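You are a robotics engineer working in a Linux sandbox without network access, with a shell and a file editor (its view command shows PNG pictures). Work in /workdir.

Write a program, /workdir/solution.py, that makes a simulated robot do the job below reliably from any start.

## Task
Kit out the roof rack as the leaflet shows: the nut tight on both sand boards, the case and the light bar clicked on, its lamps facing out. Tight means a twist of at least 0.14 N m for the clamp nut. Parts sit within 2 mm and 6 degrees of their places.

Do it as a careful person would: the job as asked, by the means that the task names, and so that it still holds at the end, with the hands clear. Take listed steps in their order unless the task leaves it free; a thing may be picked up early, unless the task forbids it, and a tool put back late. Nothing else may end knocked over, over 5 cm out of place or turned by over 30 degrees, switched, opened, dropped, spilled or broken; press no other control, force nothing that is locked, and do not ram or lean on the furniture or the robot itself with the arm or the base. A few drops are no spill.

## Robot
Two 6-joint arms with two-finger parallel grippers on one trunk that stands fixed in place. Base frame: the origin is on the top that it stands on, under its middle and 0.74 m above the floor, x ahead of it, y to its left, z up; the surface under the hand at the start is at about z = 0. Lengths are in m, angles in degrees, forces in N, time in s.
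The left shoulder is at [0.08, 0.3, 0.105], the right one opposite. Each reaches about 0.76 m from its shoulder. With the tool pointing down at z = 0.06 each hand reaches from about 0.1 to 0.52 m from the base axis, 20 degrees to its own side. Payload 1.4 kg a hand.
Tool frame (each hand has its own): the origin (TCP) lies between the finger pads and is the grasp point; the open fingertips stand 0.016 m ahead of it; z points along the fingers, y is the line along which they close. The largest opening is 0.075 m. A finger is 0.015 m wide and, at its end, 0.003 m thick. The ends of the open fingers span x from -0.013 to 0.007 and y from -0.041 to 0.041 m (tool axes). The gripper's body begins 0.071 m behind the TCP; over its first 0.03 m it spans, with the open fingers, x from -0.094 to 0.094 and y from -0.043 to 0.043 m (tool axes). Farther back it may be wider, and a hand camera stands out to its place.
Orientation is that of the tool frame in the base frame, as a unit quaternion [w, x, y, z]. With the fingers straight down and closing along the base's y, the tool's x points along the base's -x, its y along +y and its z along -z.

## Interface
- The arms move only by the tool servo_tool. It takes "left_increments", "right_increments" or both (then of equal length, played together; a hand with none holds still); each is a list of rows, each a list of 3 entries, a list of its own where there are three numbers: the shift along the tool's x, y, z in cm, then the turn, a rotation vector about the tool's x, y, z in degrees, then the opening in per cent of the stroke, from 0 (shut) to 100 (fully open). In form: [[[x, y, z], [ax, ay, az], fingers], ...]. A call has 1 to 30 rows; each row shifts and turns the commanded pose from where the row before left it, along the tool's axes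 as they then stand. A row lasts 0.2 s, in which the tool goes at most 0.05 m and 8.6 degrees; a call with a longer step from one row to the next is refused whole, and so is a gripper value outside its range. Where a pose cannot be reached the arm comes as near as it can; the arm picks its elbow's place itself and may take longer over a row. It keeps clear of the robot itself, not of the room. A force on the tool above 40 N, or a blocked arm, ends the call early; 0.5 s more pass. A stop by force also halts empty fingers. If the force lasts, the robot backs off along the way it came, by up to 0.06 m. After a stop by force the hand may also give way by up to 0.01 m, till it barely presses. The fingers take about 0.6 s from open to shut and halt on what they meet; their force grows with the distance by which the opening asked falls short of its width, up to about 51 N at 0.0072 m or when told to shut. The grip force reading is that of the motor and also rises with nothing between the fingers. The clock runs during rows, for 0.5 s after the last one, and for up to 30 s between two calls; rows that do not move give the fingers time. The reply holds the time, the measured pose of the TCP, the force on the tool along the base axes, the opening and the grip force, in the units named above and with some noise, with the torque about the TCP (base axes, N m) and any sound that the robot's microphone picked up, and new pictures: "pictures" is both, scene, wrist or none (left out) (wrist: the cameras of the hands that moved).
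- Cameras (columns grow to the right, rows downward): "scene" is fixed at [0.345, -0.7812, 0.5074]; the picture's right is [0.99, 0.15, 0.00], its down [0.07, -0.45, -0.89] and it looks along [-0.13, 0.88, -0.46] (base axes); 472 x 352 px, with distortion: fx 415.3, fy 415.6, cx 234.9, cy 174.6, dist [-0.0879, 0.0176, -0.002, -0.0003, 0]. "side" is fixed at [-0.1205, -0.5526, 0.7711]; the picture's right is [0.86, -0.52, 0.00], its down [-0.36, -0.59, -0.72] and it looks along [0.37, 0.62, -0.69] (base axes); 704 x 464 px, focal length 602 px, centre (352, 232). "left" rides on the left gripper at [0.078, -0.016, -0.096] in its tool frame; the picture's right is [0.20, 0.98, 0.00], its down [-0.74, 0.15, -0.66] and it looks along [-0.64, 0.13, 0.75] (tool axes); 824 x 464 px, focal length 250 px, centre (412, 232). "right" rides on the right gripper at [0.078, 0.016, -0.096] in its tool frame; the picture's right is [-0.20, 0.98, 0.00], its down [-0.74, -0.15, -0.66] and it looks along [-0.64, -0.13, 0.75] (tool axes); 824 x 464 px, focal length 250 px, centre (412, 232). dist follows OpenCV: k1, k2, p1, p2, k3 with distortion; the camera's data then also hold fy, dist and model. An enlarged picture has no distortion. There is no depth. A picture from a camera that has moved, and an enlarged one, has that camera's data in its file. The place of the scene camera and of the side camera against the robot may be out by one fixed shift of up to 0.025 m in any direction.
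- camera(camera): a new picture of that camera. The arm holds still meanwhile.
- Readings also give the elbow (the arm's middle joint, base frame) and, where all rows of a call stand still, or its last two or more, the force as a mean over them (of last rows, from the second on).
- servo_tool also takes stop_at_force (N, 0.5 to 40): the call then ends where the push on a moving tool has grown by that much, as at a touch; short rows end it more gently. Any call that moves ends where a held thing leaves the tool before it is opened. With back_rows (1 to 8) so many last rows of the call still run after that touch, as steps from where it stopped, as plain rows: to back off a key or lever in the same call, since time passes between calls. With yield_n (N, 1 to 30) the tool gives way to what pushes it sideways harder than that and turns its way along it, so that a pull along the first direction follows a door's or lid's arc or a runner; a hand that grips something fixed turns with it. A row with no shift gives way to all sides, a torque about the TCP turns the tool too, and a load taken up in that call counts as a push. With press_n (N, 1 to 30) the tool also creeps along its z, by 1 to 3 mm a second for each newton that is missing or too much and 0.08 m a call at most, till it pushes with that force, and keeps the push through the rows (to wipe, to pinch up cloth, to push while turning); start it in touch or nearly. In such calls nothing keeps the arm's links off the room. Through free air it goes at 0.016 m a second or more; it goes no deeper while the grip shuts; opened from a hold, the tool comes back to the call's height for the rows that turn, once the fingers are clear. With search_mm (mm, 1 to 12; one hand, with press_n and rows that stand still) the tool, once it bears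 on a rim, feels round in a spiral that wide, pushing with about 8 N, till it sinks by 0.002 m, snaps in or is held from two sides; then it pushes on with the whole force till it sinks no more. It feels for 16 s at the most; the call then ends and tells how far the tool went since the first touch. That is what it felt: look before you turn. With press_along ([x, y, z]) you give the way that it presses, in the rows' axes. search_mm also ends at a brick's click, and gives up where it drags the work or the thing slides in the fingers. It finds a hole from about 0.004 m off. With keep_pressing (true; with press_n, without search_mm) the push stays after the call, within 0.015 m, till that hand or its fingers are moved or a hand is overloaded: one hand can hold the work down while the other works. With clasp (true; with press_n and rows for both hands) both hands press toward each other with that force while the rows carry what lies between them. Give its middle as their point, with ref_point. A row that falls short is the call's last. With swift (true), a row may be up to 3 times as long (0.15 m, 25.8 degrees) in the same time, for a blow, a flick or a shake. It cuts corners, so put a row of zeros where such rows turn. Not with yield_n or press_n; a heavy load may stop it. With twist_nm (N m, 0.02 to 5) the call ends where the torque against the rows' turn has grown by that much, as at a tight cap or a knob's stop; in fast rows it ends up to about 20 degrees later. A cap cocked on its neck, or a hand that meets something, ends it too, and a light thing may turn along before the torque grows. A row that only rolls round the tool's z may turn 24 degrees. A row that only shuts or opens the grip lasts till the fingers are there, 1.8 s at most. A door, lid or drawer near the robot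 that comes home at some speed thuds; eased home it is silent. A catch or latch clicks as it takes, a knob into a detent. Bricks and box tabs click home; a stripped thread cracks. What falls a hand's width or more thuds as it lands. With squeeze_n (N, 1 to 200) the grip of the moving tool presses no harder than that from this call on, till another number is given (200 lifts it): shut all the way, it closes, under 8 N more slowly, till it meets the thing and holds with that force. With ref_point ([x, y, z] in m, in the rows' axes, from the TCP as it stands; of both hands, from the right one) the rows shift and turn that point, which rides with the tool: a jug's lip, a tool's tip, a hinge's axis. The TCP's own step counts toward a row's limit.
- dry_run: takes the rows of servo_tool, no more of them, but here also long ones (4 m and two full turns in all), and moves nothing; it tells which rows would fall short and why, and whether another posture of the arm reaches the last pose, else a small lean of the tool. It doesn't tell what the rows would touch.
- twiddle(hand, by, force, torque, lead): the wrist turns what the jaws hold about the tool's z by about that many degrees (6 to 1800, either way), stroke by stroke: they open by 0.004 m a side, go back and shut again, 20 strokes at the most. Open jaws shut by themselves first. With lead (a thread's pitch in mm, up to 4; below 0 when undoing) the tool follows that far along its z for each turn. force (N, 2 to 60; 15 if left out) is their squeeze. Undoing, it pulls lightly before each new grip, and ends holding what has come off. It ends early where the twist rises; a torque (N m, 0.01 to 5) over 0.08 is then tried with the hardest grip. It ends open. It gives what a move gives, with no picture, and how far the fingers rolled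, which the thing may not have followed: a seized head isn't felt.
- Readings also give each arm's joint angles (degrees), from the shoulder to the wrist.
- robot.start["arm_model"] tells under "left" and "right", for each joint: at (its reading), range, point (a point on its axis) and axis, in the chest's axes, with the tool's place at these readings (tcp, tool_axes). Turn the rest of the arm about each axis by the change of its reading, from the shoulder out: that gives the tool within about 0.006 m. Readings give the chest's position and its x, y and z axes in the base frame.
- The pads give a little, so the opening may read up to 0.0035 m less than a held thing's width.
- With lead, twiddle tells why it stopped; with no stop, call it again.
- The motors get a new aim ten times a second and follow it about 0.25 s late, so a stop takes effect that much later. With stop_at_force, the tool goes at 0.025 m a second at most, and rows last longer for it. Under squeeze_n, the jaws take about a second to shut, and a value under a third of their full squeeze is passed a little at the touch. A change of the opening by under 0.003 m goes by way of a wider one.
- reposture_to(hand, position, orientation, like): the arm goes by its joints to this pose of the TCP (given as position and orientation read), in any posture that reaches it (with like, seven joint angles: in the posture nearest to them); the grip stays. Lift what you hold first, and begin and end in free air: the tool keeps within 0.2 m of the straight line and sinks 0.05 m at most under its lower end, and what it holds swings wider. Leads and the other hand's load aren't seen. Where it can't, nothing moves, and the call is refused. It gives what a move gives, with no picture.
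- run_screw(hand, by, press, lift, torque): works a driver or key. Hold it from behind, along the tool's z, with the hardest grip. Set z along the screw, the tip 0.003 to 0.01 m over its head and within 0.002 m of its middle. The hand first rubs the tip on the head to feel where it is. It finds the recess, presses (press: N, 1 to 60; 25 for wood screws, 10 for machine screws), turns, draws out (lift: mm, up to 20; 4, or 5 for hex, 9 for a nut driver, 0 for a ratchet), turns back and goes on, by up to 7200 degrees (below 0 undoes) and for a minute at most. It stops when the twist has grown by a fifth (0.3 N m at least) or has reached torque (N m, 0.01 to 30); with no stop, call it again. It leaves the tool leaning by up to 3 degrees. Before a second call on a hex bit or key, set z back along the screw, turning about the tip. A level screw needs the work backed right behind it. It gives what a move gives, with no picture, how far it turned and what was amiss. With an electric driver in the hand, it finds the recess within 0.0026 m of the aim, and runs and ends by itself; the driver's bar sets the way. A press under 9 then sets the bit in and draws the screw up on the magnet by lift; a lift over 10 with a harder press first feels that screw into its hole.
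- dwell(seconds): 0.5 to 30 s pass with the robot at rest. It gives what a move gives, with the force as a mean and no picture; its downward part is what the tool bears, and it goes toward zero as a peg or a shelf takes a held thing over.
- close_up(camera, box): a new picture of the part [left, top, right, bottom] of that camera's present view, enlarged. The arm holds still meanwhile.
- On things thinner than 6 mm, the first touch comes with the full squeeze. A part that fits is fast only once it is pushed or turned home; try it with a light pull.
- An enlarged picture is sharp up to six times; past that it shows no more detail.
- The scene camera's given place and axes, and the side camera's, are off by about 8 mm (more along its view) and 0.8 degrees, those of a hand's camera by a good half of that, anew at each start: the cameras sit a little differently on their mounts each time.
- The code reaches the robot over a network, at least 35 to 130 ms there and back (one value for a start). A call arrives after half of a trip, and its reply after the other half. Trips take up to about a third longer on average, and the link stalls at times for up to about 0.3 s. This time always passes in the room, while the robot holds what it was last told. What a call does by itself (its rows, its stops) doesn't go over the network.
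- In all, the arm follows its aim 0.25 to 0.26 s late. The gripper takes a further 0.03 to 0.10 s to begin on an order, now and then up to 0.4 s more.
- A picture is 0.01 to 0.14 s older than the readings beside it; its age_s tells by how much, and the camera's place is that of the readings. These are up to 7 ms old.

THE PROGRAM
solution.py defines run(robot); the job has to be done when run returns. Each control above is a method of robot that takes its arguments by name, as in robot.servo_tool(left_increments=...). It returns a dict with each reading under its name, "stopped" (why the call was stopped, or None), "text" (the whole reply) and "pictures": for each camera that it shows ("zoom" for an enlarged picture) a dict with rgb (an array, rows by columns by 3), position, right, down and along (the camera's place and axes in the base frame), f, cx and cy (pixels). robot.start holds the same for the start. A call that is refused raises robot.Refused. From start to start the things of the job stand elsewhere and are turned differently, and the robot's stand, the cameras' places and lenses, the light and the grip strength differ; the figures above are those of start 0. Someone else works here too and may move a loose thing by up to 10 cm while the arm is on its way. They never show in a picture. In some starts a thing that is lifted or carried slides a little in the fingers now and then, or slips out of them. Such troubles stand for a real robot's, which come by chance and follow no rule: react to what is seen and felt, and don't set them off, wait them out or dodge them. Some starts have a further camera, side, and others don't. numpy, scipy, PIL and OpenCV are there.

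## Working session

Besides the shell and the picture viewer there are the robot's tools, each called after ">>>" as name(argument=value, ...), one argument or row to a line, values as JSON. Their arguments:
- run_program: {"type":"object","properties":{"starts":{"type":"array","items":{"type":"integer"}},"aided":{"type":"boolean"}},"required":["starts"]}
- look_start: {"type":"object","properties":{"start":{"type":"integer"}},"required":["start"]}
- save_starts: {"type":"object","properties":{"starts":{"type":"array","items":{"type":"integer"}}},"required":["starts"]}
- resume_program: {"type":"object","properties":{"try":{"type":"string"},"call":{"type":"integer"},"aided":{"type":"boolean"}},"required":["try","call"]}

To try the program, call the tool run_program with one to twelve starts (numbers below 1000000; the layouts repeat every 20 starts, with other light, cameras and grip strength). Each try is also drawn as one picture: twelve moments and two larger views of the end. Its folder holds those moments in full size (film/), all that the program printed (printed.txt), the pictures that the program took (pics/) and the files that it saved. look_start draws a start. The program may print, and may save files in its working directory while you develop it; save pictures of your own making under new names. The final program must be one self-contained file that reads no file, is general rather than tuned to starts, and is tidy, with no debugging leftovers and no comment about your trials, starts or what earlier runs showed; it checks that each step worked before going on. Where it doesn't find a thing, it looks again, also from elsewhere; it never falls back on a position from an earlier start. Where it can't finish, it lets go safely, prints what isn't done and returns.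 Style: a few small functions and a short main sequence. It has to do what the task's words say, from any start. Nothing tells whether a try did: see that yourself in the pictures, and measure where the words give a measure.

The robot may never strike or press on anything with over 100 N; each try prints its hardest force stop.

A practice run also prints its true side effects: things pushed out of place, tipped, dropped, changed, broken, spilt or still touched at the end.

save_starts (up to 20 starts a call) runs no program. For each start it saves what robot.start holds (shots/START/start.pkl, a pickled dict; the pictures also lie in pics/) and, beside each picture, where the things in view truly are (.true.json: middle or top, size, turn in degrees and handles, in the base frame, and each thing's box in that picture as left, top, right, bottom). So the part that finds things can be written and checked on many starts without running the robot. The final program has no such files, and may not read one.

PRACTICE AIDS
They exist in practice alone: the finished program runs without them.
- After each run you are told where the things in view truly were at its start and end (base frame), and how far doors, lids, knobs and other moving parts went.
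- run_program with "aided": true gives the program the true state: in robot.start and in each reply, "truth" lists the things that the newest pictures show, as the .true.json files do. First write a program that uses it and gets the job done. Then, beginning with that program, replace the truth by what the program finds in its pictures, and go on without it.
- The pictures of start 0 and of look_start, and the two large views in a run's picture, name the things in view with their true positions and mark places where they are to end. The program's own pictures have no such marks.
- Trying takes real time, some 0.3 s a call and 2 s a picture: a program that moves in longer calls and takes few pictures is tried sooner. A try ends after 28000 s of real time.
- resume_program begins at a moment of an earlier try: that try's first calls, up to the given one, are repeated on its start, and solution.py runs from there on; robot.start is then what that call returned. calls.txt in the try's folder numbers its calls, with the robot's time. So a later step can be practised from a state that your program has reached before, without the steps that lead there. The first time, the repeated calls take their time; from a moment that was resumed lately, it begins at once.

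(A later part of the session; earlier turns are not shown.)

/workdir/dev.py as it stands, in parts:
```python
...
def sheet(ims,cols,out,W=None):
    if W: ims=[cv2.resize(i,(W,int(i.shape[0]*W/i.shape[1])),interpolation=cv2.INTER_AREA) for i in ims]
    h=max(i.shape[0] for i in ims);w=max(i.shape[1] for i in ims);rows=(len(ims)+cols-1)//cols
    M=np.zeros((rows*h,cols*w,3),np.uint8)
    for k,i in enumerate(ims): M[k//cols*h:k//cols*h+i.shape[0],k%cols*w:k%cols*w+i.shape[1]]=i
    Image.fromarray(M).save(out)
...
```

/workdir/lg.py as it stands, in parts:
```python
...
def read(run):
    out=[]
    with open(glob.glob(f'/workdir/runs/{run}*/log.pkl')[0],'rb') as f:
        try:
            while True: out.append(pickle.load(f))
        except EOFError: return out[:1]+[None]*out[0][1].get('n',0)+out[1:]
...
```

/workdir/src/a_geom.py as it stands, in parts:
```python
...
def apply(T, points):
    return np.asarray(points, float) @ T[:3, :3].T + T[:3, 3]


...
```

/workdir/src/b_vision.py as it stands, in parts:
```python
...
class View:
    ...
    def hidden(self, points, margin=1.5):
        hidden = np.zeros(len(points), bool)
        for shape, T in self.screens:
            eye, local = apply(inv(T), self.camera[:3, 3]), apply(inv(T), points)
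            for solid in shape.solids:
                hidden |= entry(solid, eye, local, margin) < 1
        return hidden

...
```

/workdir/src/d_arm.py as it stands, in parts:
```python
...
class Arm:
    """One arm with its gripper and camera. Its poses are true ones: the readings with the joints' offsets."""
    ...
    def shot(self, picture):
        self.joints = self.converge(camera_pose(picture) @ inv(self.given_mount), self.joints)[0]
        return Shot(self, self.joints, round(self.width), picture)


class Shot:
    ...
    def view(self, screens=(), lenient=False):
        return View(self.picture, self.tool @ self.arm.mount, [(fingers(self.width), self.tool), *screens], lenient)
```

```bash
cd /workdir && cat src/g_job.py src/z_dev.py
```

```text
# ----------------------------------------------------------------- looking

SURVEY = ((-15, 250, 75), (15, 280, 75), (45, 250, 75), (75, 200, 75), (45, 250, 0), (45, 250, -100),
          (15, 280, -75), (-15, 250, 0), (-15, 280, -75), (-35, 220, -110))


def sweep(scene, swing=0):
    """Pictures of the whole table from both hands."""
    shots = []
    for arm in scene.arms:
        for bearing, radius, roll in SURVEY:
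            travel(scene, arm, arm.polar(bearing + swing, radius, 205, roll, 15))
            shots.append(arm.shoot())
    return shots


def survey(scene):
    shots = sweep(scene)
    scene.find_rack(shots)
    if scene.rack is None:
        raise Trouble("the rack was not found")
    scene.find_leaflets(shots)
    nearer = []
    for arm, roll in product(scene.arms, (-70, 0, 70)):
        T = outlook(scene, arm, scene.rack @ upright(30, -20, DECK), 130, (roll, roll / 2))
        if T is not None:
            travel(scene, arm, T)
            nearer.append(arm.shoot())
    scene.find_rack(nearer)
    scene.leaflets = []
    scene.find_leaflets(shots)
    scene.spot(shots + nearer, scene.parts)


def around(shape, T, margin):
    return apply(T, list(product(*(shape.bounds + [[-margin], [margin]]).T)))


def measure(scene, arm, part, spread, turns=(0,)):
    """Fits a part, in any of the turns, in an enlarged picture; tells whether it is there."""
    view = arm.shoot(around(part.shape, part.pose, 2 * spread + 3)).view(scene.things(part.shape), spread < 4)
    guesses = [part.pose @ upright(0, 0, 0, turn) for turn in turns]
    fit = match(view, part.shape, guesses, (spread, spread, min(spread, 4), 1.5, 1.5, 1.5 * spread), restarts=60)
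    if fit.share > .7:
        part.pose = fit.pose
    return fit.share > .7


def inspect(scene, part):
    """Looks at a part from near by and from aslant, to learn where it stands and which way it faces."""
    arm = scene.nearest_arm(part.pose)
    aslant = (yaw_of(part.pose) + 45 - arm.bearing(part.pose)) * arm.inward
    rolls = sorted(range(-105, 106, 15), key=lambda roll: abs(wrap(roll - aslant, 90)) + abs(roll) / 8)
    T = outlook(scene, arm, raised(part.pose, part.size[2]), 65, rolls)
    if T is None:
        return False
    travel(scene, arm, T)
    expected = part.pose
    scene.spot([arm.shoot()], [part])
    if part.pose is None:
        part.pose = expected
    part.pose = upright(*part.pose[:3, 3], yaw_of(part.pose))
    return measure(scene, arm, part, 4, part.doubts)


def find(scene, part):
    for swing in (7, -7, 14, 0):
        if part.pose is not None:
            if inspect(scene, part):
                return
            part.mistaken.append(part.pose)
        scene.spot(sweep(scene, swing), [part for part in scene.parts if not part.done])
    raise Trouble(f"the {part.name} was not found")


def look_at_load(arm):
    """Measures how the held part sits in the fingers, where it may have slid."""
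    part, grasp = arm.held
    view = arm.shoot(around(part.shape, arm.tool @ grasp, 6)).view(lenient=True)
    fit = match(view, part.shape, [arm.tool @ grasp], (4, .7, 4, 1.5, 8, 1.5), arm.tool, restarts=120)
    if fit.share < .65:
        raise Trouble(f"the {part.name} is not seen in the fingers")
    arm.held = Held(part, inv(arm.tool) @ fit.pose)


def look_at_rack(scene, arm, near):
    """The rack's pose as this hand sees it from here."""
    shot = arm.shoot(apply(near, rect(170, 170, 0)))
    load = [(arm.held.part.shape, shot.tool @ arm.held.pose)] if arm.held else []
    view, frame = shot.view(scene.things(RACK) + load), upright(*near[:3, 3])
    rough = match(view, RACK_ROUGH, [scene.rack], (4, 4, 3, 1.2, 1.2, 1.5), frame)
    fit = refine(view, RACK, rough.pose, scene.rack, (4, 4, 3, 1.2, 1.2, 1.5), frame, (3, 2))
    if fit.share < .6:
        raise Trouble("the rack is not seen")
    return fit.pose


# ---------------------------------------------------------------- handling

STROKE_ROLL = 108


def off(T, goal):
    """How far a pose is from a goal: sideways, in height, and in its turn."""
    miss = twist(inv(goal) @ T)
    return np.array([np.hypot(*miss[:2]), abs(miss[2]), np.linalg.norm(miss[3:])])


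def pick(scene, part, plan):
    arm = plan.arm
    arm.opening = min(plan.width + WIDE, STROKE)
    travel(scene, arm, backed(part.pose @ plan.grasp, part.over + 8))
    for spread in (6, 2, 2):
        if not measure(scene, arm, part, spread):
            raise Trouble(f"the {part.name} is no longer there")
        aim = backed(upright(*part.pose[:3, 3], yaw_of(part.pose)) @ plan.grasp, part.over)
        if (off(arm.tool, aim) < (1.3, 2.5, 2)).all():
            break
        arm.settle(aim, 1)
    arm.move(arm.line(backed(aim, -part.over)), 2, arm.solve(backed(aim, (inv(arm.tool) @ aim)[2, 3]), 0))
    arm.grip(0)
    if abs(arm.width - plan.width) > 4.5:
        arm.grip(plan.width + WIDE)
        raise Trouble(f"the fingers missed the {part.name}")
    arm.held, part.pose = Held(part, inv(plan.grasp)), None
    arm.move(arm.line(backed(arm.tool, part.over + 8)), 3)
    look_at_load(arm)


def press(arm, force, rows, **options):
    arm.servo([np.zeros(6)] * rows, press_n=force, press_along=(-arm.tool[2, :3]).tolist(), **options)


def let_go(scene, arm):
    """Opens the fingers as far as there is room, and takes the hand up."""
    (part, grasp), arm.held, things = arm.held, None, scene.things()
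    openings = [min(arm.width + gap, STROKE) for gap in (WIDE, 18, 14, NARROW + 2)]
    part.pose = arm.tool @ grasp
    arm.grip(next((width for width in openings if clearance(things, arm.tool, width) > 2.5), openings[-1]))
    arm.withdraw(raised(arm.tool, part.over + 12))


def set_aside(scene, arm, goal):
    travel(scene, arm, raised(goal @ inv(arm.held.pose), 25))
    look_at_load(arm)
    arm.settle(raised(goal @ inv(arm.held.pose), 7), 2)
    press(arm, 3, 10)
    let_go(scene, arm)


def align(scene, arm, place):
    """Brings the held part just above its mount, and tells where its place truly is."""
    part = arm.held.part
    goal = scene.rack @ place
    travel(scene, arm, raised(goal @ inv(arm.held.pose), part.entry + 14))
    for look in range(4):
        look_at_load(arm)
        goal = look_at_rack(scene, arm, goal) @ place
        above = goal @ upright(0, 0, part.entry + 4)
        before = off(arm.tool @ arm.held.pose, above)
        if (before > (1, 3, 1.5)).any():
            arm.settle(above @ inv(arm.held.pose), .8)
        if (before < (3, 6, 3)).all() and (off(arm.tool @ arm.held.pose, above) < (1.2, 4, 1.5)).all():
            break
    return goal


def seat(scene, arm, place):
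    part = arm.held.part
    goal = align(scene, arm, place) @ upright(0, 0, part.thread)
    press(arm, part.press, 12)
    if off(arm.tool @ arm.held.pose, goal)[1] > 2.5:
        press(arm, max(part.press, 15), 8)
    if off(arm.tool @ arm.held.pose, goal)[1] > 2.5:
        press(arm, part.press, 8, search_mm=8)
    off(arm.tool @ arm.held.pose, goal)


def tighten(scene, nut):
    """Runs the nut down in strokes of the wrist, until it resists twice running at the foot of the stud."""
    arm, firm = scene.nearest_arm(nut.pose), 0
    hand = upright(0, 0, nut.grips[0][2] + TIP, arm.bearing(nut.pose) + STROKE_ROLL - yaw_of(nut.pose)) @ DOWN
    arm.opening = 55
    travel(scene, arm, raised(nut.pose @ hand, 22))
    foot = (look_at_rack(scene, arm, nut.pose) @ nut.place)[2, 3]
    for _ in range(24):
        if not measure(scene, arm, nut, 2):
            raise Trouble("the clamp nut is not on its stud")
        nut.pose = upright(*nut.pose[:3, 3], yaw_of(nut.pose))
        arm.settle(nut.pose @ hand, 1.5)
        arm.grip(0)
        stopped = arm.servo([np.r_[0, 0, 0, 0, 0, 2 * STROKE_ROLL / 15]] * 15, press_n=3, twist_nm=.35)
        resists = stopped or arm.reply[arm.side + "_torque"][2] > .22
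        firm = firm + 1 if resists and nut.pose[2, 3] < foot + 1.5 else 0
        arm.grip(55)
        arm.withdraw(raised(arm.tool, 26))
        if firm == 2:
            return
        arm.move([arm.solve(raised(nut.pose @ hand, 26))])
    raise Trouble("the clamp nut does not get tight")


def check(scene, arm, part, place):
    goal = look_at_rack(scene, arm, scene.rack @ place) @ place
    part.pose = goal
    if not measure(scene, arm, part, 2) or (off(part.pose, goal) > (1.8, 1.5, 5)).any():
        raise Trouble(f"the {part.name} does not sit in its place")
    part.pose, part.done = scene.rack @ place, True


def mount(scene, part):
    goals = [scene.rack @ part.place @ upright(0, 0, 0, turn) for turn in part.turns]
    for _ in range(3):
        find(scene, part)
        plan = plan_move(scene, part, goals)
        if plan.arm is None:
            raise Trouble(f"the {part.name} is out of reach")
        pick(scene, part, plan)
        if plan.goal[2, 3] < DECK / 2:
            set_aside(scene, plan.arm, plan.goal)
            continue
        place = inv(scene.rack) @ plan.goal
        seat(scene, plan.arm, place)
        let_go(scene, plan.arm)
        if part.thread:
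            tighten(scene, part)
        return check(scene, scene.nearest_arm(part.pose) if part.thread else plan.arm, part, place)


def run(robot):
    scene = Scene([Arm(robot, "right"), Arm(robot, "left")])
    survey(scene)
    for part in [part for part in scene.parts if not part.done]:
        try:
            mount(scene, part)
        except Trouble as trouble:
            print(trouble)
            if any(arm.held for arm in scene.arms):
                break


# ======================= development only =======================
import pickle as _pickle, time as _time, traceback as _tb, os as _os, json as _json
np.set_printoptions(precision=1, suppress=True, linewidth=220)
_CFG = {}
_DEV = dict(n=0, k=0, t0=_time.time(), view=None)


def _log(*a):
    with open('log.txt', 'a') as f:
        print(f"[{_DEV['n']}|{_time.time() - _DEV['t0']:.0f}s]", *a, file=f)


def _pack(r):
    r = dict(r)
    r['pictures'] = {k: {**p, 'rgb': cv2.imencode('.png', p['rgb'])[1]} for k, p in r.get('pictures', {}).items()}
    return r


def _unpack(r):
    r = dict(r)
    r['pictures'] = {k: {**p, 'rgb': cv2.imdecode(p['rgb'], 1)} for k, p in r.get('pictures', {}).items()}
    return r


def _read(path):
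    out = []
    with open(path, 'rb') as f:
        try:
            while True: out.append(_pickle.load(f))
        except EOFError: return out


class _Done(BaseException): pass


class _Robot:
    def __init__(s, robot, replay=()):
        s.real, s.replay, s.f = robot, list(replay), open('log.pkl', 'wb')
        s.Refused = robot.Refused if robot else RuntimeError
        s.start = _unpack(s.replay.pop(0)[2]) if s.replay else robot.start
        _pickle.dump(('start', {'n': _DEV['n']}, _pack(s.start)), s.f)

    def __getattr__(s, name):
        def call(**kw):
            _DEV['n'] += 1
            if s.replay:
                nm, _, r = s.replay.pop(0)
                if nm != name: raise RuntimeError(f'replay diverged at {_DEV["n"]}: {nm} vs {name}')
                r = _unpack(r)
            elif s.real is None: raise _Done()
            else: r = getattr(s.real, name)(**kw)
            _pickle.dump((name, kw, _pack(r)), s.f); s.f.flush()
            _DEV['reply'] = r
            extra = {k: v for k, v in kw.items() if 'increments' not in k and k not in ('camera', 'box', 'press_along')}
            if extra or r.get('stopped') or 'sound' in r['text']:
                keep = [l for l in r['text'].split('\n') if not l.startswith(('left_', 'right_', 'chest', 'time:')) and 'joints allow' not in l]
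                _log('   CALL', name, extra, 't', r.get('time'), [(r[h + '_position'], r[h + '_wrist_force'], r[h + '_torque'][2], r[h + '_joint angles'][-1]) for h in ('left', 'right') if h + '_increments' in kw or kw.get('hand') == h], '| stopped:', r.get('stopped'), '|', ' / '.join(keep)[:700])
            return r
        return call


def _overlay(view, shape, T, tag):
    im = np.ascontiguousarray((255 * (view.rgb / 255.) ** .7).astype(np.uint8))
    l = Outline(view, shape, T)
    if len(l.point):
        o, suit = l.crossings(2); ok = ((np.abs(o) < 1.2) & (suit > .15)).any(1)
        for p, good in zip(l.pixel, ok):
            cv2.circle(im, tuple(int(round(c)) for c in p * 16), 20, (0, 255, 0) if good else (255, 0, 255), -1, cv2.LINE_AA, 4)
    cv2.putText(im, f"{_DEV['n']} {tag}", (5, 22), 0, .7, (255, 255, 0), 2)
    cv2.imwrite(f"ov_{_DEV['n']:04d}_{tag}.jpg", im[..., ::-1])


def _trace(name, show):
    inner = globals()[name]
    def outer(*a, **k):
        try: r = inner(*a, **k)
        except Trouble as e:
            _log('  !', name, e); raise
        show(r, *a, **k)
        return r
    globals()[name] = outer


def _keep(r, view, shape, *a, **k):
    _DEV['last'] = (view, shape, r)


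def _fit(tag):
    v, shape, f = _DEV['last']; _overlay(v, shape, f.pose, tag)
    return f'{tag} share {f.share:.2f} n {f.support:.0f}'


def _brief(T): return None if T is None else twist(T)


_trace('refine', _keep); _trace('match', _keep)
_trace('measure', lambda r, sc, arm, part, *a: _log('  ', _fit('measure'), _brief(_DEV['last'][2].pose), r))
_trace('look_at_load', lambda r, arm: _log('  ', _fit('load'), 'tool in part', twist(inv(arm.held.pose) @ DOWN), 'w', round(arm.width, 1)))
_trace('look_at_rack', lambda r, sc, arm, near: _log('  ', _fit('rack'), twist(inv(near) @ r @ inv(sc.rack) @ near)))
_trace('off', lambda r, T, goal: _log('     off', twist(inv(goal) @ T)))
_trace('plan_move', lambda p, sc, part, goals: _log('PLAN', part.name, _brief(part.pose), round(p.score, 1), p.arm and (p.arm.side, twist(p.grasp @ DOWN), _brief(p.goal))))
_trace('survey', lambda r, sc: _log('SURVEY rack', _brief(sc.rack), 'sightings', [sum(s[0] is a for s in sc.sightings) for a in sc.arms], [a.offsets for a in sc.arms], [twist(T)[[0, 1, 5]] for T in sc.leaflets], *[f'\n     {p.name} {_brief(p.pose)}' for p in sc.parts]))
for _n in ('pick', 'seat', 'check', 'set_aside', 'inspect', 'tighten'):
    _trace(_n, lambda r, *a, _n=_n: _log(' =', _n, r if r is not None else ''))
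_settle, _move = Arm.settle, Arm.move


def _dev_move(arm, stations, stride=8, start=None):
    _move(arm, stations, stride, start)
    if stride < 5:
        aim = arm.pose_at(stations[-1])
        _log('       move', stride, 'miss', (arm.tool - aim)[:3, 3])


Arm.move = _dev_move
_run, _mount = run, mount


def mount(scene, part):
    state = dict(scene={k: v for k, v in vars(scene).items() if k not in ('arms', 'parts', 'sightings')},
                 sightings=[(a.side, j, T) for a, j, T in scene.sightings],
                 arms=[{k: getattr(a, k) for k in ('offsets', 'joints', 'width', 'opening', 'mount')} for a in scene.arms],
                 parts=[{k: getattr(p, k) for k in ('pose', 'done', 'mistaken')} for p in scene.parts])
    _pickle.dump(state, open(f"snap_{_DEV['n']}.pkl", 'wb'))
    _log('#### MOUNT', part.name)
    return _mount(scene, part)


def _restore(scene):
    state = _pickle.load(open(f"{_CFG['run']}/snap_{_CFG['snap']}.pkl", 'rb'))
    vars(scene).update(state['scene'])
    scene.sightings = [([a for a in scene.arms if a.side == h][0], j, T) for h, j, T in state['sightings']]
    for o, d in zip(scene.arms + scene.parts, state['arms'] + state['parts']): vars(o).update(d)


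def run(robot):
    replay = []
    if 'run' in _CFG:
        L = _read(_CFG['run'] + '/log.pkl'); first = L[0][1].get('n', 0); n = _DEV['n'] = _CFG.get('snap', 0)
        replay = L[:1] + L[1 + n - first:1 + _CFG.get('upto', n) - first]
        if n: globals()['survey'] = _restore
    try: _run(_Robot(robot, replay))
    except _Done: pass
    except Exception:
        _log(_tb.format_exc()); print(_tb.format_exc()[-600:])
    _log('END')
```

```bash
cd /workdir && cat show.sh replay.py lg.py dev.py devs.py; ls runs/018_start40 | head -30; ls runs/018_start40 | wc -l; ls start0 start0/pics
```

```text
#!/bin/bash
# show.sh run [pattern]: compact log
grep -v -e ' move ' runs/$1*/log.txt | sed -e 's/  */ /g' -e 's/| stopped: None |//' -e 's/CALL servo_tool//' -e 's/array//g' -e 's/; the commanded pose is now the measured one//g' | cut -c1-${W:-260}
"""replay.py run snap upto [python to run with the globals at the end]: replays a logged try offline in /tmp/replay"""
import sys,os,glob,shutil
out=os.environ.get('OUT','/tmp/replay');shutil.rmtree(out,ignore_errors=True);os.makedirs(out);os.chdir(out);g={}
for f in sorted(glob.glob('/workdir/src/*.py')): exec(compile(open(f).read(),os.path.basename(f),'exec'),g)
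g['_CFG'].update(run=glob.glob(f'/workdir/runs/{sys.argv[1]}*')[0],snap=int(sys.argv[2]),upto=int(sys.argv[3]))
init=g['Scene'].__init__
def keep(s,a): init(s,a);g['scene']=s
g['Scene'].__init__=keep
g['run'](None)
if len(sys.argv)>4: exec(open(sys.argv[4]).read(),g)
import pickle,cv2,numpy as np,sys,glob
def read(run):
    out=[]
    with open(glob.glob(f'/workdir/runs/{run}*/log.pkl')[0],'rb') as f:
        try:
            while True: out.append(pickle.load(f))
        except EOFError: return out[:1]+[None]*out[0][1].get('n',0)+out[1:]
def pic(e): return cv2.imdecode(list(e[2]['pictures'].values())[0]['rgb'],1)
if __name__=='__main__':
    # lg.py run cols width n n n ... : montage of overlays or raw pictures
    from dev import sheet
    L=read(sys.argv[1]);ims=[]
    for a in sys.argv[4:]:
        n=int(a.rstrip('r'));f=[] if a.endswith('r') else glob.glob(f'/workdir/runs/{sys.argv[1]}*/ov_{n:04d}_*')
        im=cv2.imread(f[-1])[...,::-1] if f else np.uint8(255*(pic(L[n])/255.)**.7)
        im=np.ascontiguousarray(im)
        if not f: cv2.putText(im,str(n),(5,22),0,.7,(255,255,0),2)
        ims.append(im)
    sheet(ims,int(sys.argv[2]),'/workdir/pics/a.png',int(sys.argv[3]))
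import pickle,glob,json,numpy as np,cv2
from PIL import Image
def load(*names):
    g={}
    for n in names: exec(compile(open(f'/workdir/src/{n}.py').read(),n,'exec'),g)
    return g
def campose(p):
    T=np.eye(4);u,_,v=np.linalg.svd(np.array([p['right'],p['down'],p['along']]).T);T[:3,:3]=u@v;T[:3,3]=np.array(p['position'])*1000;return T
def toolpose(o,h):
    from scipy.spatial.transform import Rotation
    q=o[h+'_orientation'];T=np.eye(4);T[:3,:3]=Rotation.from_quat([*q[1:],q[0]]).as_matrix();T[:3,3]=np.array(o[h+'_position'])*1000;return T
def picfile(f):
    p=json.load(open(f+'.json'));p['rgb']=np.array(Image.open(f+'.png').convert('RGB'));return p
def draw(g,view,items,k=1,gamma=.7,rgb=None):
    im=(255*((view.rgb if rgb is None else rgb)/255.)**gamma).astype(np.uint8)
    if k!=1: im=cv2.resize(im,None,fx=k,fy=k,interpolation=cv2.INTER_CUBIC)
    im=np.ascontiguousarray(im)
    for shape,T in items:
        l=g['Outline'](view,shape,T)
        if not len(l.point): continue
        off,suit=l.crossings(view,2)
        ok=((np.abs(off)<1.2)&(suit>.15)).any(1)
        for p,o in zip(l.pixel,ok): cv2.circle(im,tuple(int(round(c)) for c in ((p+.5)*k-.5)*16),12,(0,255,0) if o else (255,0,255),-1,cv2.LINE_AA,4)
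    return im
def sheet(ims,cols,out,W=None):
    if W: ims=[cv2.resize(i,(W,int(i.shape[0]*W/i.shape[1])),interpolation=cv2.INTER_AREA) for i in ims]
    h=max(i.shape[0] for i in ims);w=max(i.shape[1] for i in ims);rows=(len(ims)+cols-1)//cols
    M=np.zeros((rows*h,cols*w,3),np.uint8)
    for k,i in enumerate(ims): M[k//cols*h:k//cols*h+i.shape[0],k%cols*w:k%cols*w+i.shape[1]]=i
    Image.fromarray(M).save(out)
def calibrate(g,make,par,free,obs,rounds=3,reach=3,prior=None,sig=3.,verbose=True):
    """obs: list of dict(views,T,prior,spread). Joint fit of shape parameters and poses."""
    Outline,pose,twist,inv=g['Outline'],g['pose'],g['twist'],g['inv']
    par=dict(par);p0=dict(par)
    for r in range(rounds):
        sh=make(par);D=[]
        for k in free:
            for e in (1e-4,-1e-4):
                s2=make({**par,k:par[k]+e})
                if s2.rows.shape==sh.rows.shape: break
            D.append((s2.rows-sh.rows)/e)
        D=np.array(D);n=len(free);H=np.eye(n)/sig**2;b=np.array([(p0[k]-par[k]) for k in free])/sig**2;tot=[]
        for k,(v,s) in (prior or {}).items(): i=free.index(k);H[i,i]+=1/s**2;b[i]+=(v-par[k])/s**2
        for o in obs:
            o['T'],o['q']=g['refine'](o['views'],sh,o['T'],o['prior'],o['spread'],(reach,2))
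            if o['q']<.3: continue
            Js=[];ms=[];ws=[]
            for v in o['views']:
                l=Outline(v,sh,o['T'])
                if not len(l.point): continue
                off,suit=l.crossings(v,reach);j=(suit*np.exp(-.5*(off/(reach*.6))**2)).argmax(1);e=np.arange(len(j));m=off[e,j]
                Jp=(D[:,l.index,:3]*l.jacobian[None,:,:3]).sum(2)+D[:,l.index,15]*l.gain
                Js.append(np.c_[Jp.T,l.jacobian]);ms.append(m);ws.append(l.weight*suit[e,j]/(1+(m/(reach*.4))**2)**2)
            J=np.vstack(Js);m=np.concatenate(ms);w=np.concatenate(ws);A=J.T*w@J;c=J.T@(w*m)
            F=np.diag(1/np.square(o['spread']));A[n:,n:]+=F;c[n:]-=F@twist(inv(o['prior'])@o['T'])
            S=A[:n,n:]@np.linalg.inv(A[n:,n:]);H+=A[:n,:n]-S@A[n:,:n];b+=c[:n]-S@c[n:];tot.append(np.sqrt(w@m**2/w.sum()))
        d=np.linalg.solve(H,b)
        for k,x in zip(free,d): par[k]+=x
    if verbose:
        sd=np.sqrt(np.diag(np.linalg.inv(H)))
        print('rms',np.round(np.mean(tot),3),len(tot),'of',len(obs),' '.join(f'{k}={par[k]:.2f}({s:.2f})' for k,s in zip(free,sd)))
    return par
def calibrate2(g,make,par,free,obs,reaches=(8,6,4,3,2,2),prior=None,sig=3.):
    """like calibrate, but obs['views'] holds (view, extra) and make(par, extra) builds the shape"""
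    Outline,pose,twist,inv=g['Outline'],g['pose'],g['twist'],g['inv']
    par=dict(par);p0=dict(par);n=len(free)
    for reach in reaches:
        cache={}
        def get(x):
            if x not in cache:
                sh=make(par,x);D=[]
                for k in free:
                    for e in (1e-4,-1e-4):
                        s2=make({**par,k:par[k]+e},x)
                        if s2.rows.shape==sh.rows.shape: break
                    D.append((s2.rows-sh.rows)/e)
                cache[x]=sh,np.array(D).reshape(n,*sh.rows.shape)
            return cache[x]
        H=np.eye(n)/sig**2;b=np.array([(p0[k]-par[k]) for k in free])/sig**2;tot=[];back=[]
        for k,(v,s) in (prior or {}).items(): i=free.index(k);H[i,i]+=1/s**2;b[i]+=(v-par[k])/s**2
        for o in obs:
            Js=[];ms=[];ws=[]
            for v,x in o['views']:
                sh,D=get(x);l=Outline(v,sh,o['T'])
                if not len(l.point): continue
                R=int(reach*max(1,v.f/400));off,suit=l.crossings(v,R);j=(suit*np.exp(-.5*(off/(R*.6))**2)).argmax(1);e=np.arange(len(j));m=off[e,j]
                Jp=(D[:,l.index,:3]*l.jacobian[None,:,:3]).sum(2)+D[:,l.index,15]*l.gain
                Js.append(np.c_[Jp.T,l.jacobian]);ms.append(m);ws.append(l.weight*suit[e,j]/(1+(m/(R*.5))**2)**2)
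            J=np.vstack(Js);m=np.concatenate(ms);w=np.concatenate(ws);A=J.T*w@J;c=J.T@(w*m)
            F=np.diag(1/np.square(o['spread']));A[n:,n:]+=F;c[n:]-=F@twist(inv(o['prior'])@o['T'])
            I=np.linalg.inv(A[n:,n:]);S=A[:n,n:]@I;H+=A[:n,:n]-S@A[n:,:n];b+=c[:n]-S@c[n:];tot.append(np.sqrt(w@m**2/w.sum()));back.append((o,I,c[n:],A[n:,:n]))
        d=np.linalg.solve(H,b)
        for k,x in zip(free,d): par[k]+=x
        for o,I,c,B in back: e=I@(c-B@d);o['T']=o['T']@pose(e[:3],e[3:])
    sd=np.sqrt(np.diag(np.linalg.inv(H)))
    print('rms',np.round(np.mean(tot),3),' '.join(f'{k}={par[k]:.2f}({s:.2f})' for k,s in zip(free,sd)))
    return par
def nominal(h):
    s=1 if h=='right' else -1
    return campose(dict(right=[-.2025*s,.9793,0],down=[-.739,-.1525*s,-.6563],along=[-.6428,-.133*s,.7545],position=[.0774,.0164*s,-.0966]))
from dev import *
import os,time
g=load('a_geom','b_vision','c_models','d_arm','e_scene','f_plan');globals().update(g)
np.set_printoptions(precision=1,suppress=True,linewidth=200)
def truth(layout):
    seen=[]
    for f in sorted(glob.glob(f'/workdir/shots/{layout%20}/pics/*.true.json')):
        d=json.load(open(f))
        for t in (d if isinstance(d,list) else d.get('things',d.get('truth'))):
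            if not any(s['name']==t['name'] and np.allclose(s['centre'],t['centre'],atol=.003) for s in seen): seen.append(t)
    return seen
def survey_shots(s):
    d=f'/workdir/runs/009_start{s}/pics/';out=[];arms=[]
    class R: start=pickle.load(open(f'/workdir/shots/{s%20}/start.pkl','rb'))
    for h in('right','left'):
        p=R.start['pictures'][h]=picfile(d+'000_'+h);W=campose(p)@inv(nominal(h))
        R.start[h+'_position']=W[:3,3]/1000;R.start[h+'_orientation']=np.roll(Rotation.from_matrix(W[:3,:3]).as_quat(),1)
        A=Arm(R,h);arms.append(A)
        for f in sorted(glob.glob(d+f'*_{h}.png')):
            p=picfile(f[:-4]);A.joints=A.solve(campose(p)@inv(nominal(h)),-10);sh=A.shot(p);sh.name=os.path.basename(f)[:-4];out.append(sh)
    return arms,out
def wire(im,v,shape,T,col=(0,255,0)):
    for rings in shape.rings:
        px=v.pixels(apply(T,rings)).round().astype(int)
        for r in px: cv2.polylines(im,[r],True,col,1)
        for r in px.transpose(1,0,2): cv2.polylines(im,[np.ascontiguousarray(r)],False,col,1)
def draw(view,items,k=1,gamma=.7):
    im=(255*(view.rgb/255.)**gamma).astype(np.uint8)
    if k!=1: im=cv2.resize(im,None,fx=k,fy=k,interpolation=cv2.INTER_CUBIC)
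    im=np.ascontiguousarray(im)
    for shape,T in items:
        l=Outline(view,shape,T)
        if not len(l.point): continue
        off,suit=l.crossings(2);ok=((np.abs(off)<1.2)&(suit>.15)).any(1)
        for p,o in zip(l.pixel,ok): cv2.circle(im,tuple(int(round(c)) for c in ((p+.5)*k-.5)*16),18,(0,255,0) if o else (255,0,255),-1,cv2.LINE_AA,4)
    return im
calls.txt
film
film.png
log.pkl
log.txt
ov_0150_measure.jpg
ov_0152_measure.jpg
ov_0156_measure.jpg
ov_0159_measure.jpg
ov_0165_load.jpg
ov_0167_load.jpg
ov_0168_rack.jpg
ov_0172_load.jpg
ov_0173_rack.jpg
ov_0184_rack.jpg
ov_0185_measure.jpg
ov_0195_measure.jpg
ov_0205_measure.jpg
ov_0214_measure.jpg
ov_0224_measure.jpg
ov_0234_measure.jpg
ov_0243_measure.jpg
ov_0252_measure.jpg
ov_0261_measure.jpg
ov_0271_measure.jpg
ov_0281_measure.jpg
ov_0289_measure.jpg
ov_0297_rack.jpg
ov_0298_measure.jpg
ov_0301_measure.jpg
92
start0:
pics

start0/pics:
000_left.json
000_left.png
000_right.json
000_right.png
000_scene.json
000_scene.png
000_side.json
000_side.png
```

View /workdir/start0/pics/000_side.png

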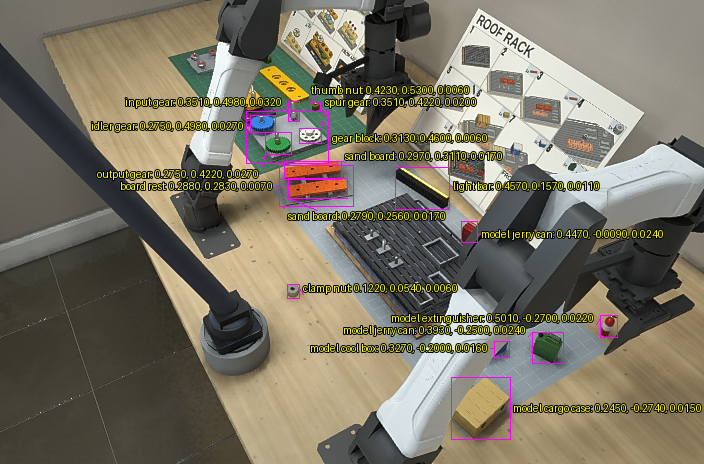

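```bash
cd /workdir && W=330 ./show.sh 018 | awk '/MOUNT light/,/MOUNT cool/' | head -90; ls runs/018_start40 | grep -E 'ov_03[0-5]'
```

```text
[298|423s] #### MOUNT light bar
[301|435s] measure share 0.98 n 164 [451.2 162. 0.1 -0.1 0. -79.8] True
[301|435s] = inspect True
[301|435s] PLAN light bar [451.2 162. 0.1 -0.1 0. -79.8] 25.3 ('left', ([-0. , 0. , 21.7, 0. , -0. , 0. ]), ([328.7, 127.7, 30. , 0. , 0. , -0.8]))
[303|443s] measure share 0.98 n 155 [451.3 157.1 1.1 0.2 0.7 -80. ] True
[303|443s] off [ 5.7 -0.9 -6.1 -0.2 0. -0.3]
[307|452s] measure share 0.92 n 144 [452.8 156.6 -0.4 0.2 1.7 -79.5] True
[307|452s] off [ 0.7 -2.2 -1.5 -0. -0. 0.6]
[311|461s] measure share 0.91 n 145 [452.5 156.9 -1. -0. 1.6 -79.5] True
[311|461s] off [-0.1 -1. -1.1 0.2 -0.1 -0.5]
[315|471s] load share 0.93 n 90 tool in part [ 1.6 -0.1 17.6 0.6 0.5 0.6] w 15.3
[315|471s] = pick 
[317|484s] load share 0.91 n 88 tool in part [ 1.6 -0.2 17.8 0.6 0.7 0.6] w 15.3
[318|487s] rack share 0.89 n 315 [-4.8 -0.7 -1.1 0.5 0. 0.1]
[318|487s] off [ 9.5 2.7 15.4 -1.1 -0.5 -0.4]
[322|497s] load share 0.95 n 92 tool in part [ 1.8 -0.3 18.6 0.5 -1.1 0.1] w 15.3
[323|499s] rack share 0.73 n 285 [-4.8 3.7 0.8 -0.3 1.4 -0.6]
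[323|499s] off [-0.9 -4.2 -1.5 1.1 0.3 1.4]
[327|511s] load share 0.91 n 93 tool in part [-1.1 -0.3 18.4 -0.2 1.8 0.7] w 15.3
[328|513s] rack share 0.76 n 296 [-4.9 3.8 0.6 -0.4 1.3 -0.7]
[328|513s] off [ 3.9 -0. 1.1 0.8 -2.7 -0.7]
[332|527s] load share 0.92 n 94 tool in part [ 0.5 -0.3 17.7 -2. 7.2 1.8] w 15.3
[333|530s] rack share 0.76 n 309 [-5.3 4.1 1. -0.5 1.4 -0.7]
[333|530s] off [ 0.5 -0.1 0.3 1.9 -5.5 -1. ]
[336|544s]  {'press_n': 20} t 675.4 [([0.331, 0.1262, 0.0486], [2.3, -0.6, 18.9], 0.04, 27.9)]  
[336|544s] off [ 0.2 -1.8 1. -1.5 -0.2 0.3]
[336|544s] off [ 0.2 -1.8 1. -1.5 -0.2 0.3]
[336|544s] off [ 0.2 -1.8 1. -1.5 -0.2 0.3]
[336|544s] = seat 
[340|551s] rack share 0.74 n 351 [-6.8 0.5 0. -0. 0.6 -0.5]
[341|554s] measure share 0.81 n 126 [321.6 129.1 30.6 -0. 0.4 0.4] True
[341|554s] off [-0.3 0.7 0.6 -0. -0.2 1.6]
[341|554s] = check 
[341|554s] #### MOUNT cargo case
[345|568s] measure share 0.78 n 92 [ 236.9 -274.1 -1.7 -0. -0.3 -170.6] True
[345|568s] = inspect True
[345|568s] PLAN cargo case [ 236.9 -274.1 -1.7 -0. -0.3 -170.6] 16.2 ('right', ([ 0. , -0. , 28.7, 0. , -0. , 180. ]), ([ 194., -300., 0., 0., 0., 60.]))
[347|575s] measure share 0.98 n 89 [ 235.7 -274.5 -1.7 0.3 -0.5 -170.6] True
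[347|575s] off [ 0.2 1.4 -8. 0.1 -0.3 -0.7]
[350|580s] measure share 0.98 n 88 [ 235.5 -274. -1.7 0.1 -0.8 -170.7] True
[350|580s] off [-1. -0.7 -0.1 0.2 -0.3 0. ]
[353|586s] ! pick the fingers missed the cargo case
[353|586s] #### MOUNT cool box
ov_0301_measure.jpg
ov_0303_measure.jpg
ov_0307_measure.jpg
ov_0311_measure.jpg
ov_0315_load.jpg
ov_0317_load.jpg
ov_0318_rack.jpg
ov_0322_load.jpg
ov_0323_rack.jpg
ov_0327_load.jpg
ov_0328_rack.jpg
ov_0332_load.jpg
ov_0333_rack.jpg
ov_0340_rack.jpg
ov_0341_measure.jpg
ov_0345_measure.jpg
ov_0347_measure.jpg
ov_0350_measure.jpg
ov_0356_measure.jpg
ov_0358_measure.jpg
```

```bash
cd /workdir && python3 lg.py 018 2 824 318 323 332 333 340 341
```

```text
(no output)
```

View /workdir/pics/a.png

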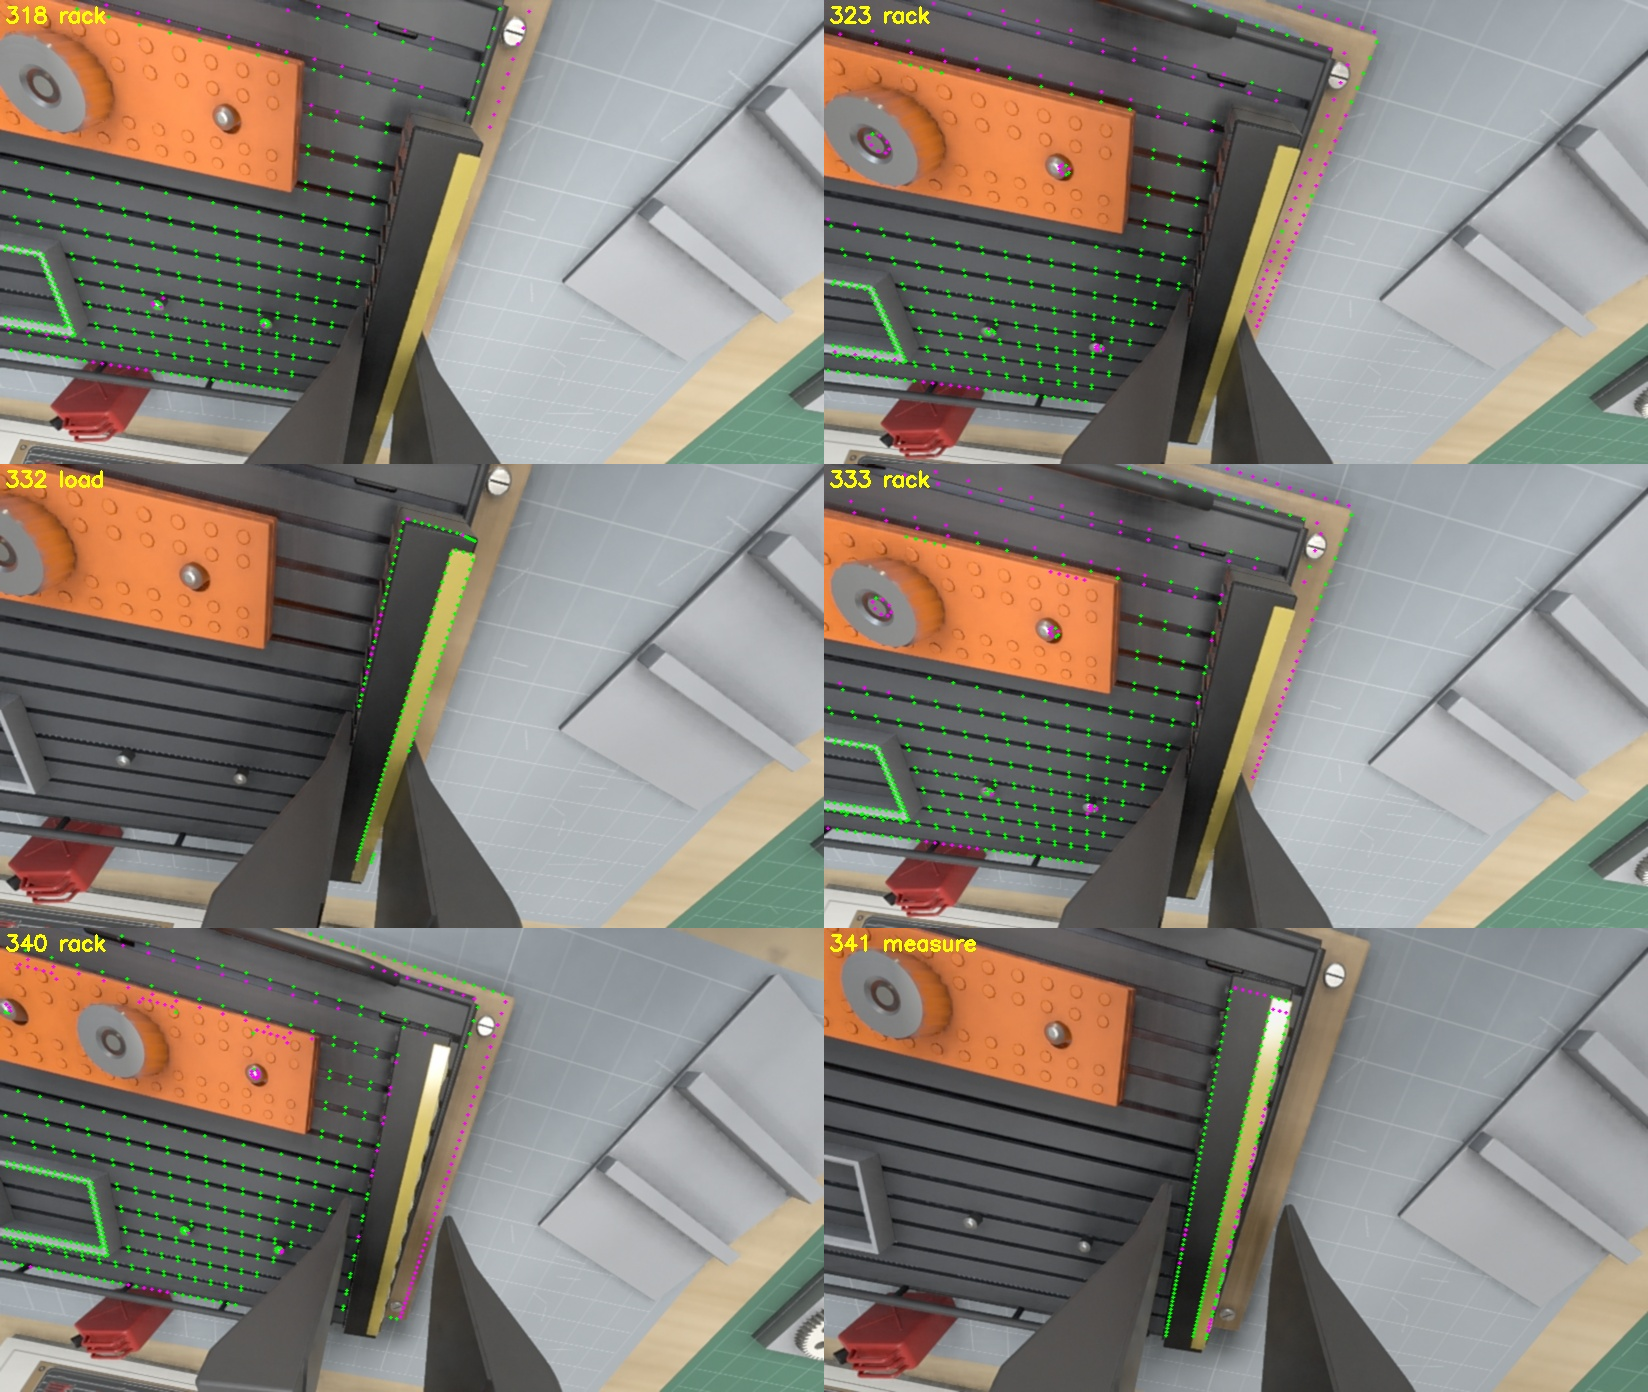

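```bash
cd /workdir && python3 lg.py 018 2 824 301 303 311 315 317 322
```

```text
(no output)
```

View /workdir/pics/a.png

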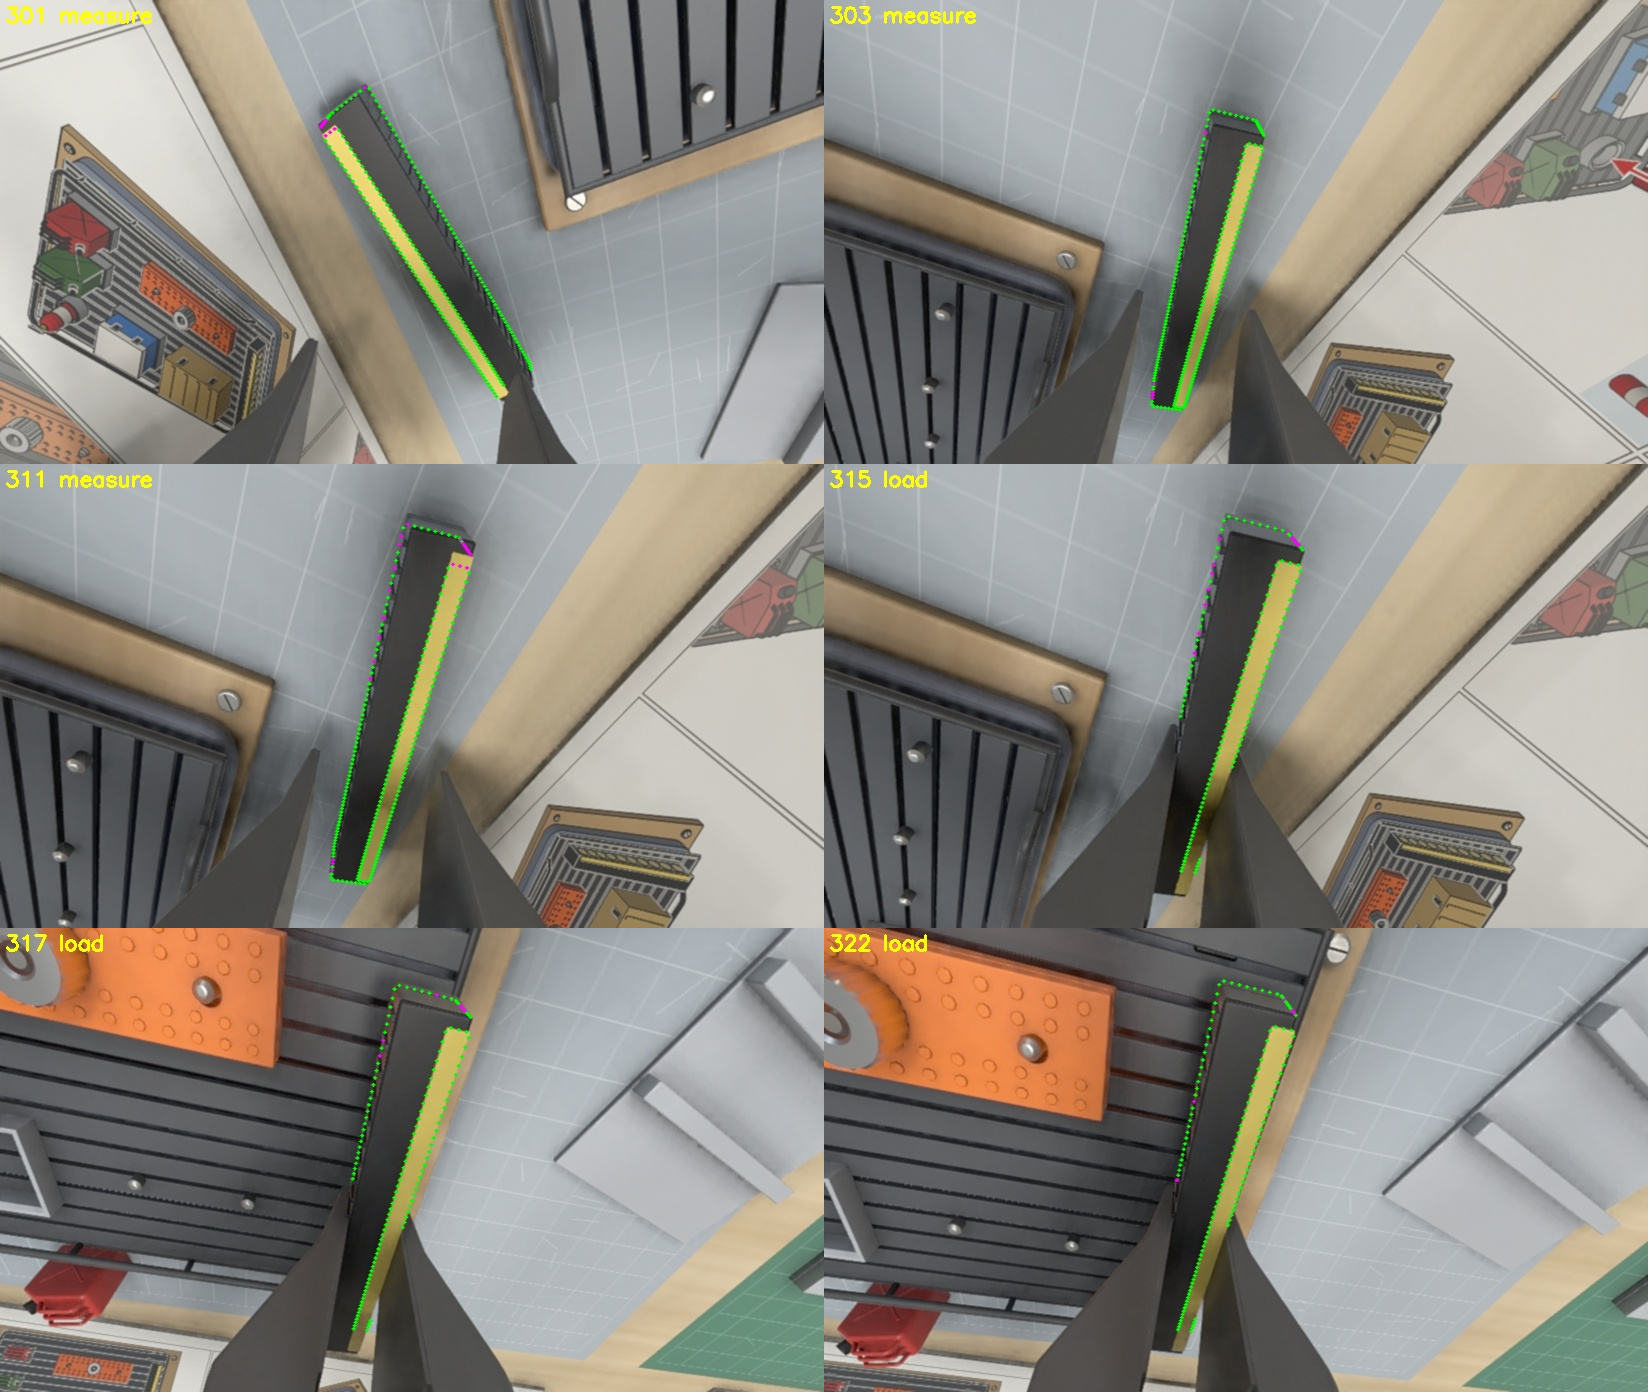

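```bash
cd /workdir && cat > t17.py <<'EOF'
from devs import *
import lg
L=lg.read('018')
L0=lg.read('010')
def shotview(arms,e):
    p=dict(list(e[2]['pictures'].values())[0]);p['rgb']=cv2.imdecode(p['rgb'],1);return p
class R: pass
st=dict(L[0][2]);st['pictures']={k:{**p,'rgb':cv2.imdecode(p['rgb'],1)} for k,p in st['pictures'].items()};R.start=st
arms={h:Arm(R,h) for h in('left','right')}
ims=[]
print([ (i,e[0],e[1]) for i,e in enumerate(L) if e and e[0]=='camera'][:30])
for n,h,w in ((315,'left',15),(300,'left',75)):
    A=arms[h];A.width=w;sh=A.shot(shotview(arms,L[n]));v=sh.view()
    im=np.ascontiguousarray((255*(v.rgb/255)**.6).astype(np.uint8))
    # hidden mask
    u,vv=np.meshgrid(np.arange(0,824,4),np.arange(0,464,4));d=np.dstack([(u-v.centre[0])/v.f,(vv-v.centre[1])/v.f,np.ones_like(u)]).reshape(-1,3)*300
    hid=v.hidden(apply(v.camera,d),0).reshape(u.shape)
    for a,b in zip(u[hid],vv[hid]): im[b,a]=(255,0,255)
    ims.append(im)
sheet(ims,2,'pics/a.png')
EOF
python3 t17.py
```

```text
[(149, 'camera', {'camera': 'left'}), (300, 'camera', {'camera': 'left'}), (344, 'camera', {'camera': 'right'}), (355, 'camera', {'camera': 'right'}), (366, 'camera', {'camera': 'right'}), (400, 'camera', {'camera': 'right'}), (441, 'camera', {'camera': 'right'})]
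```

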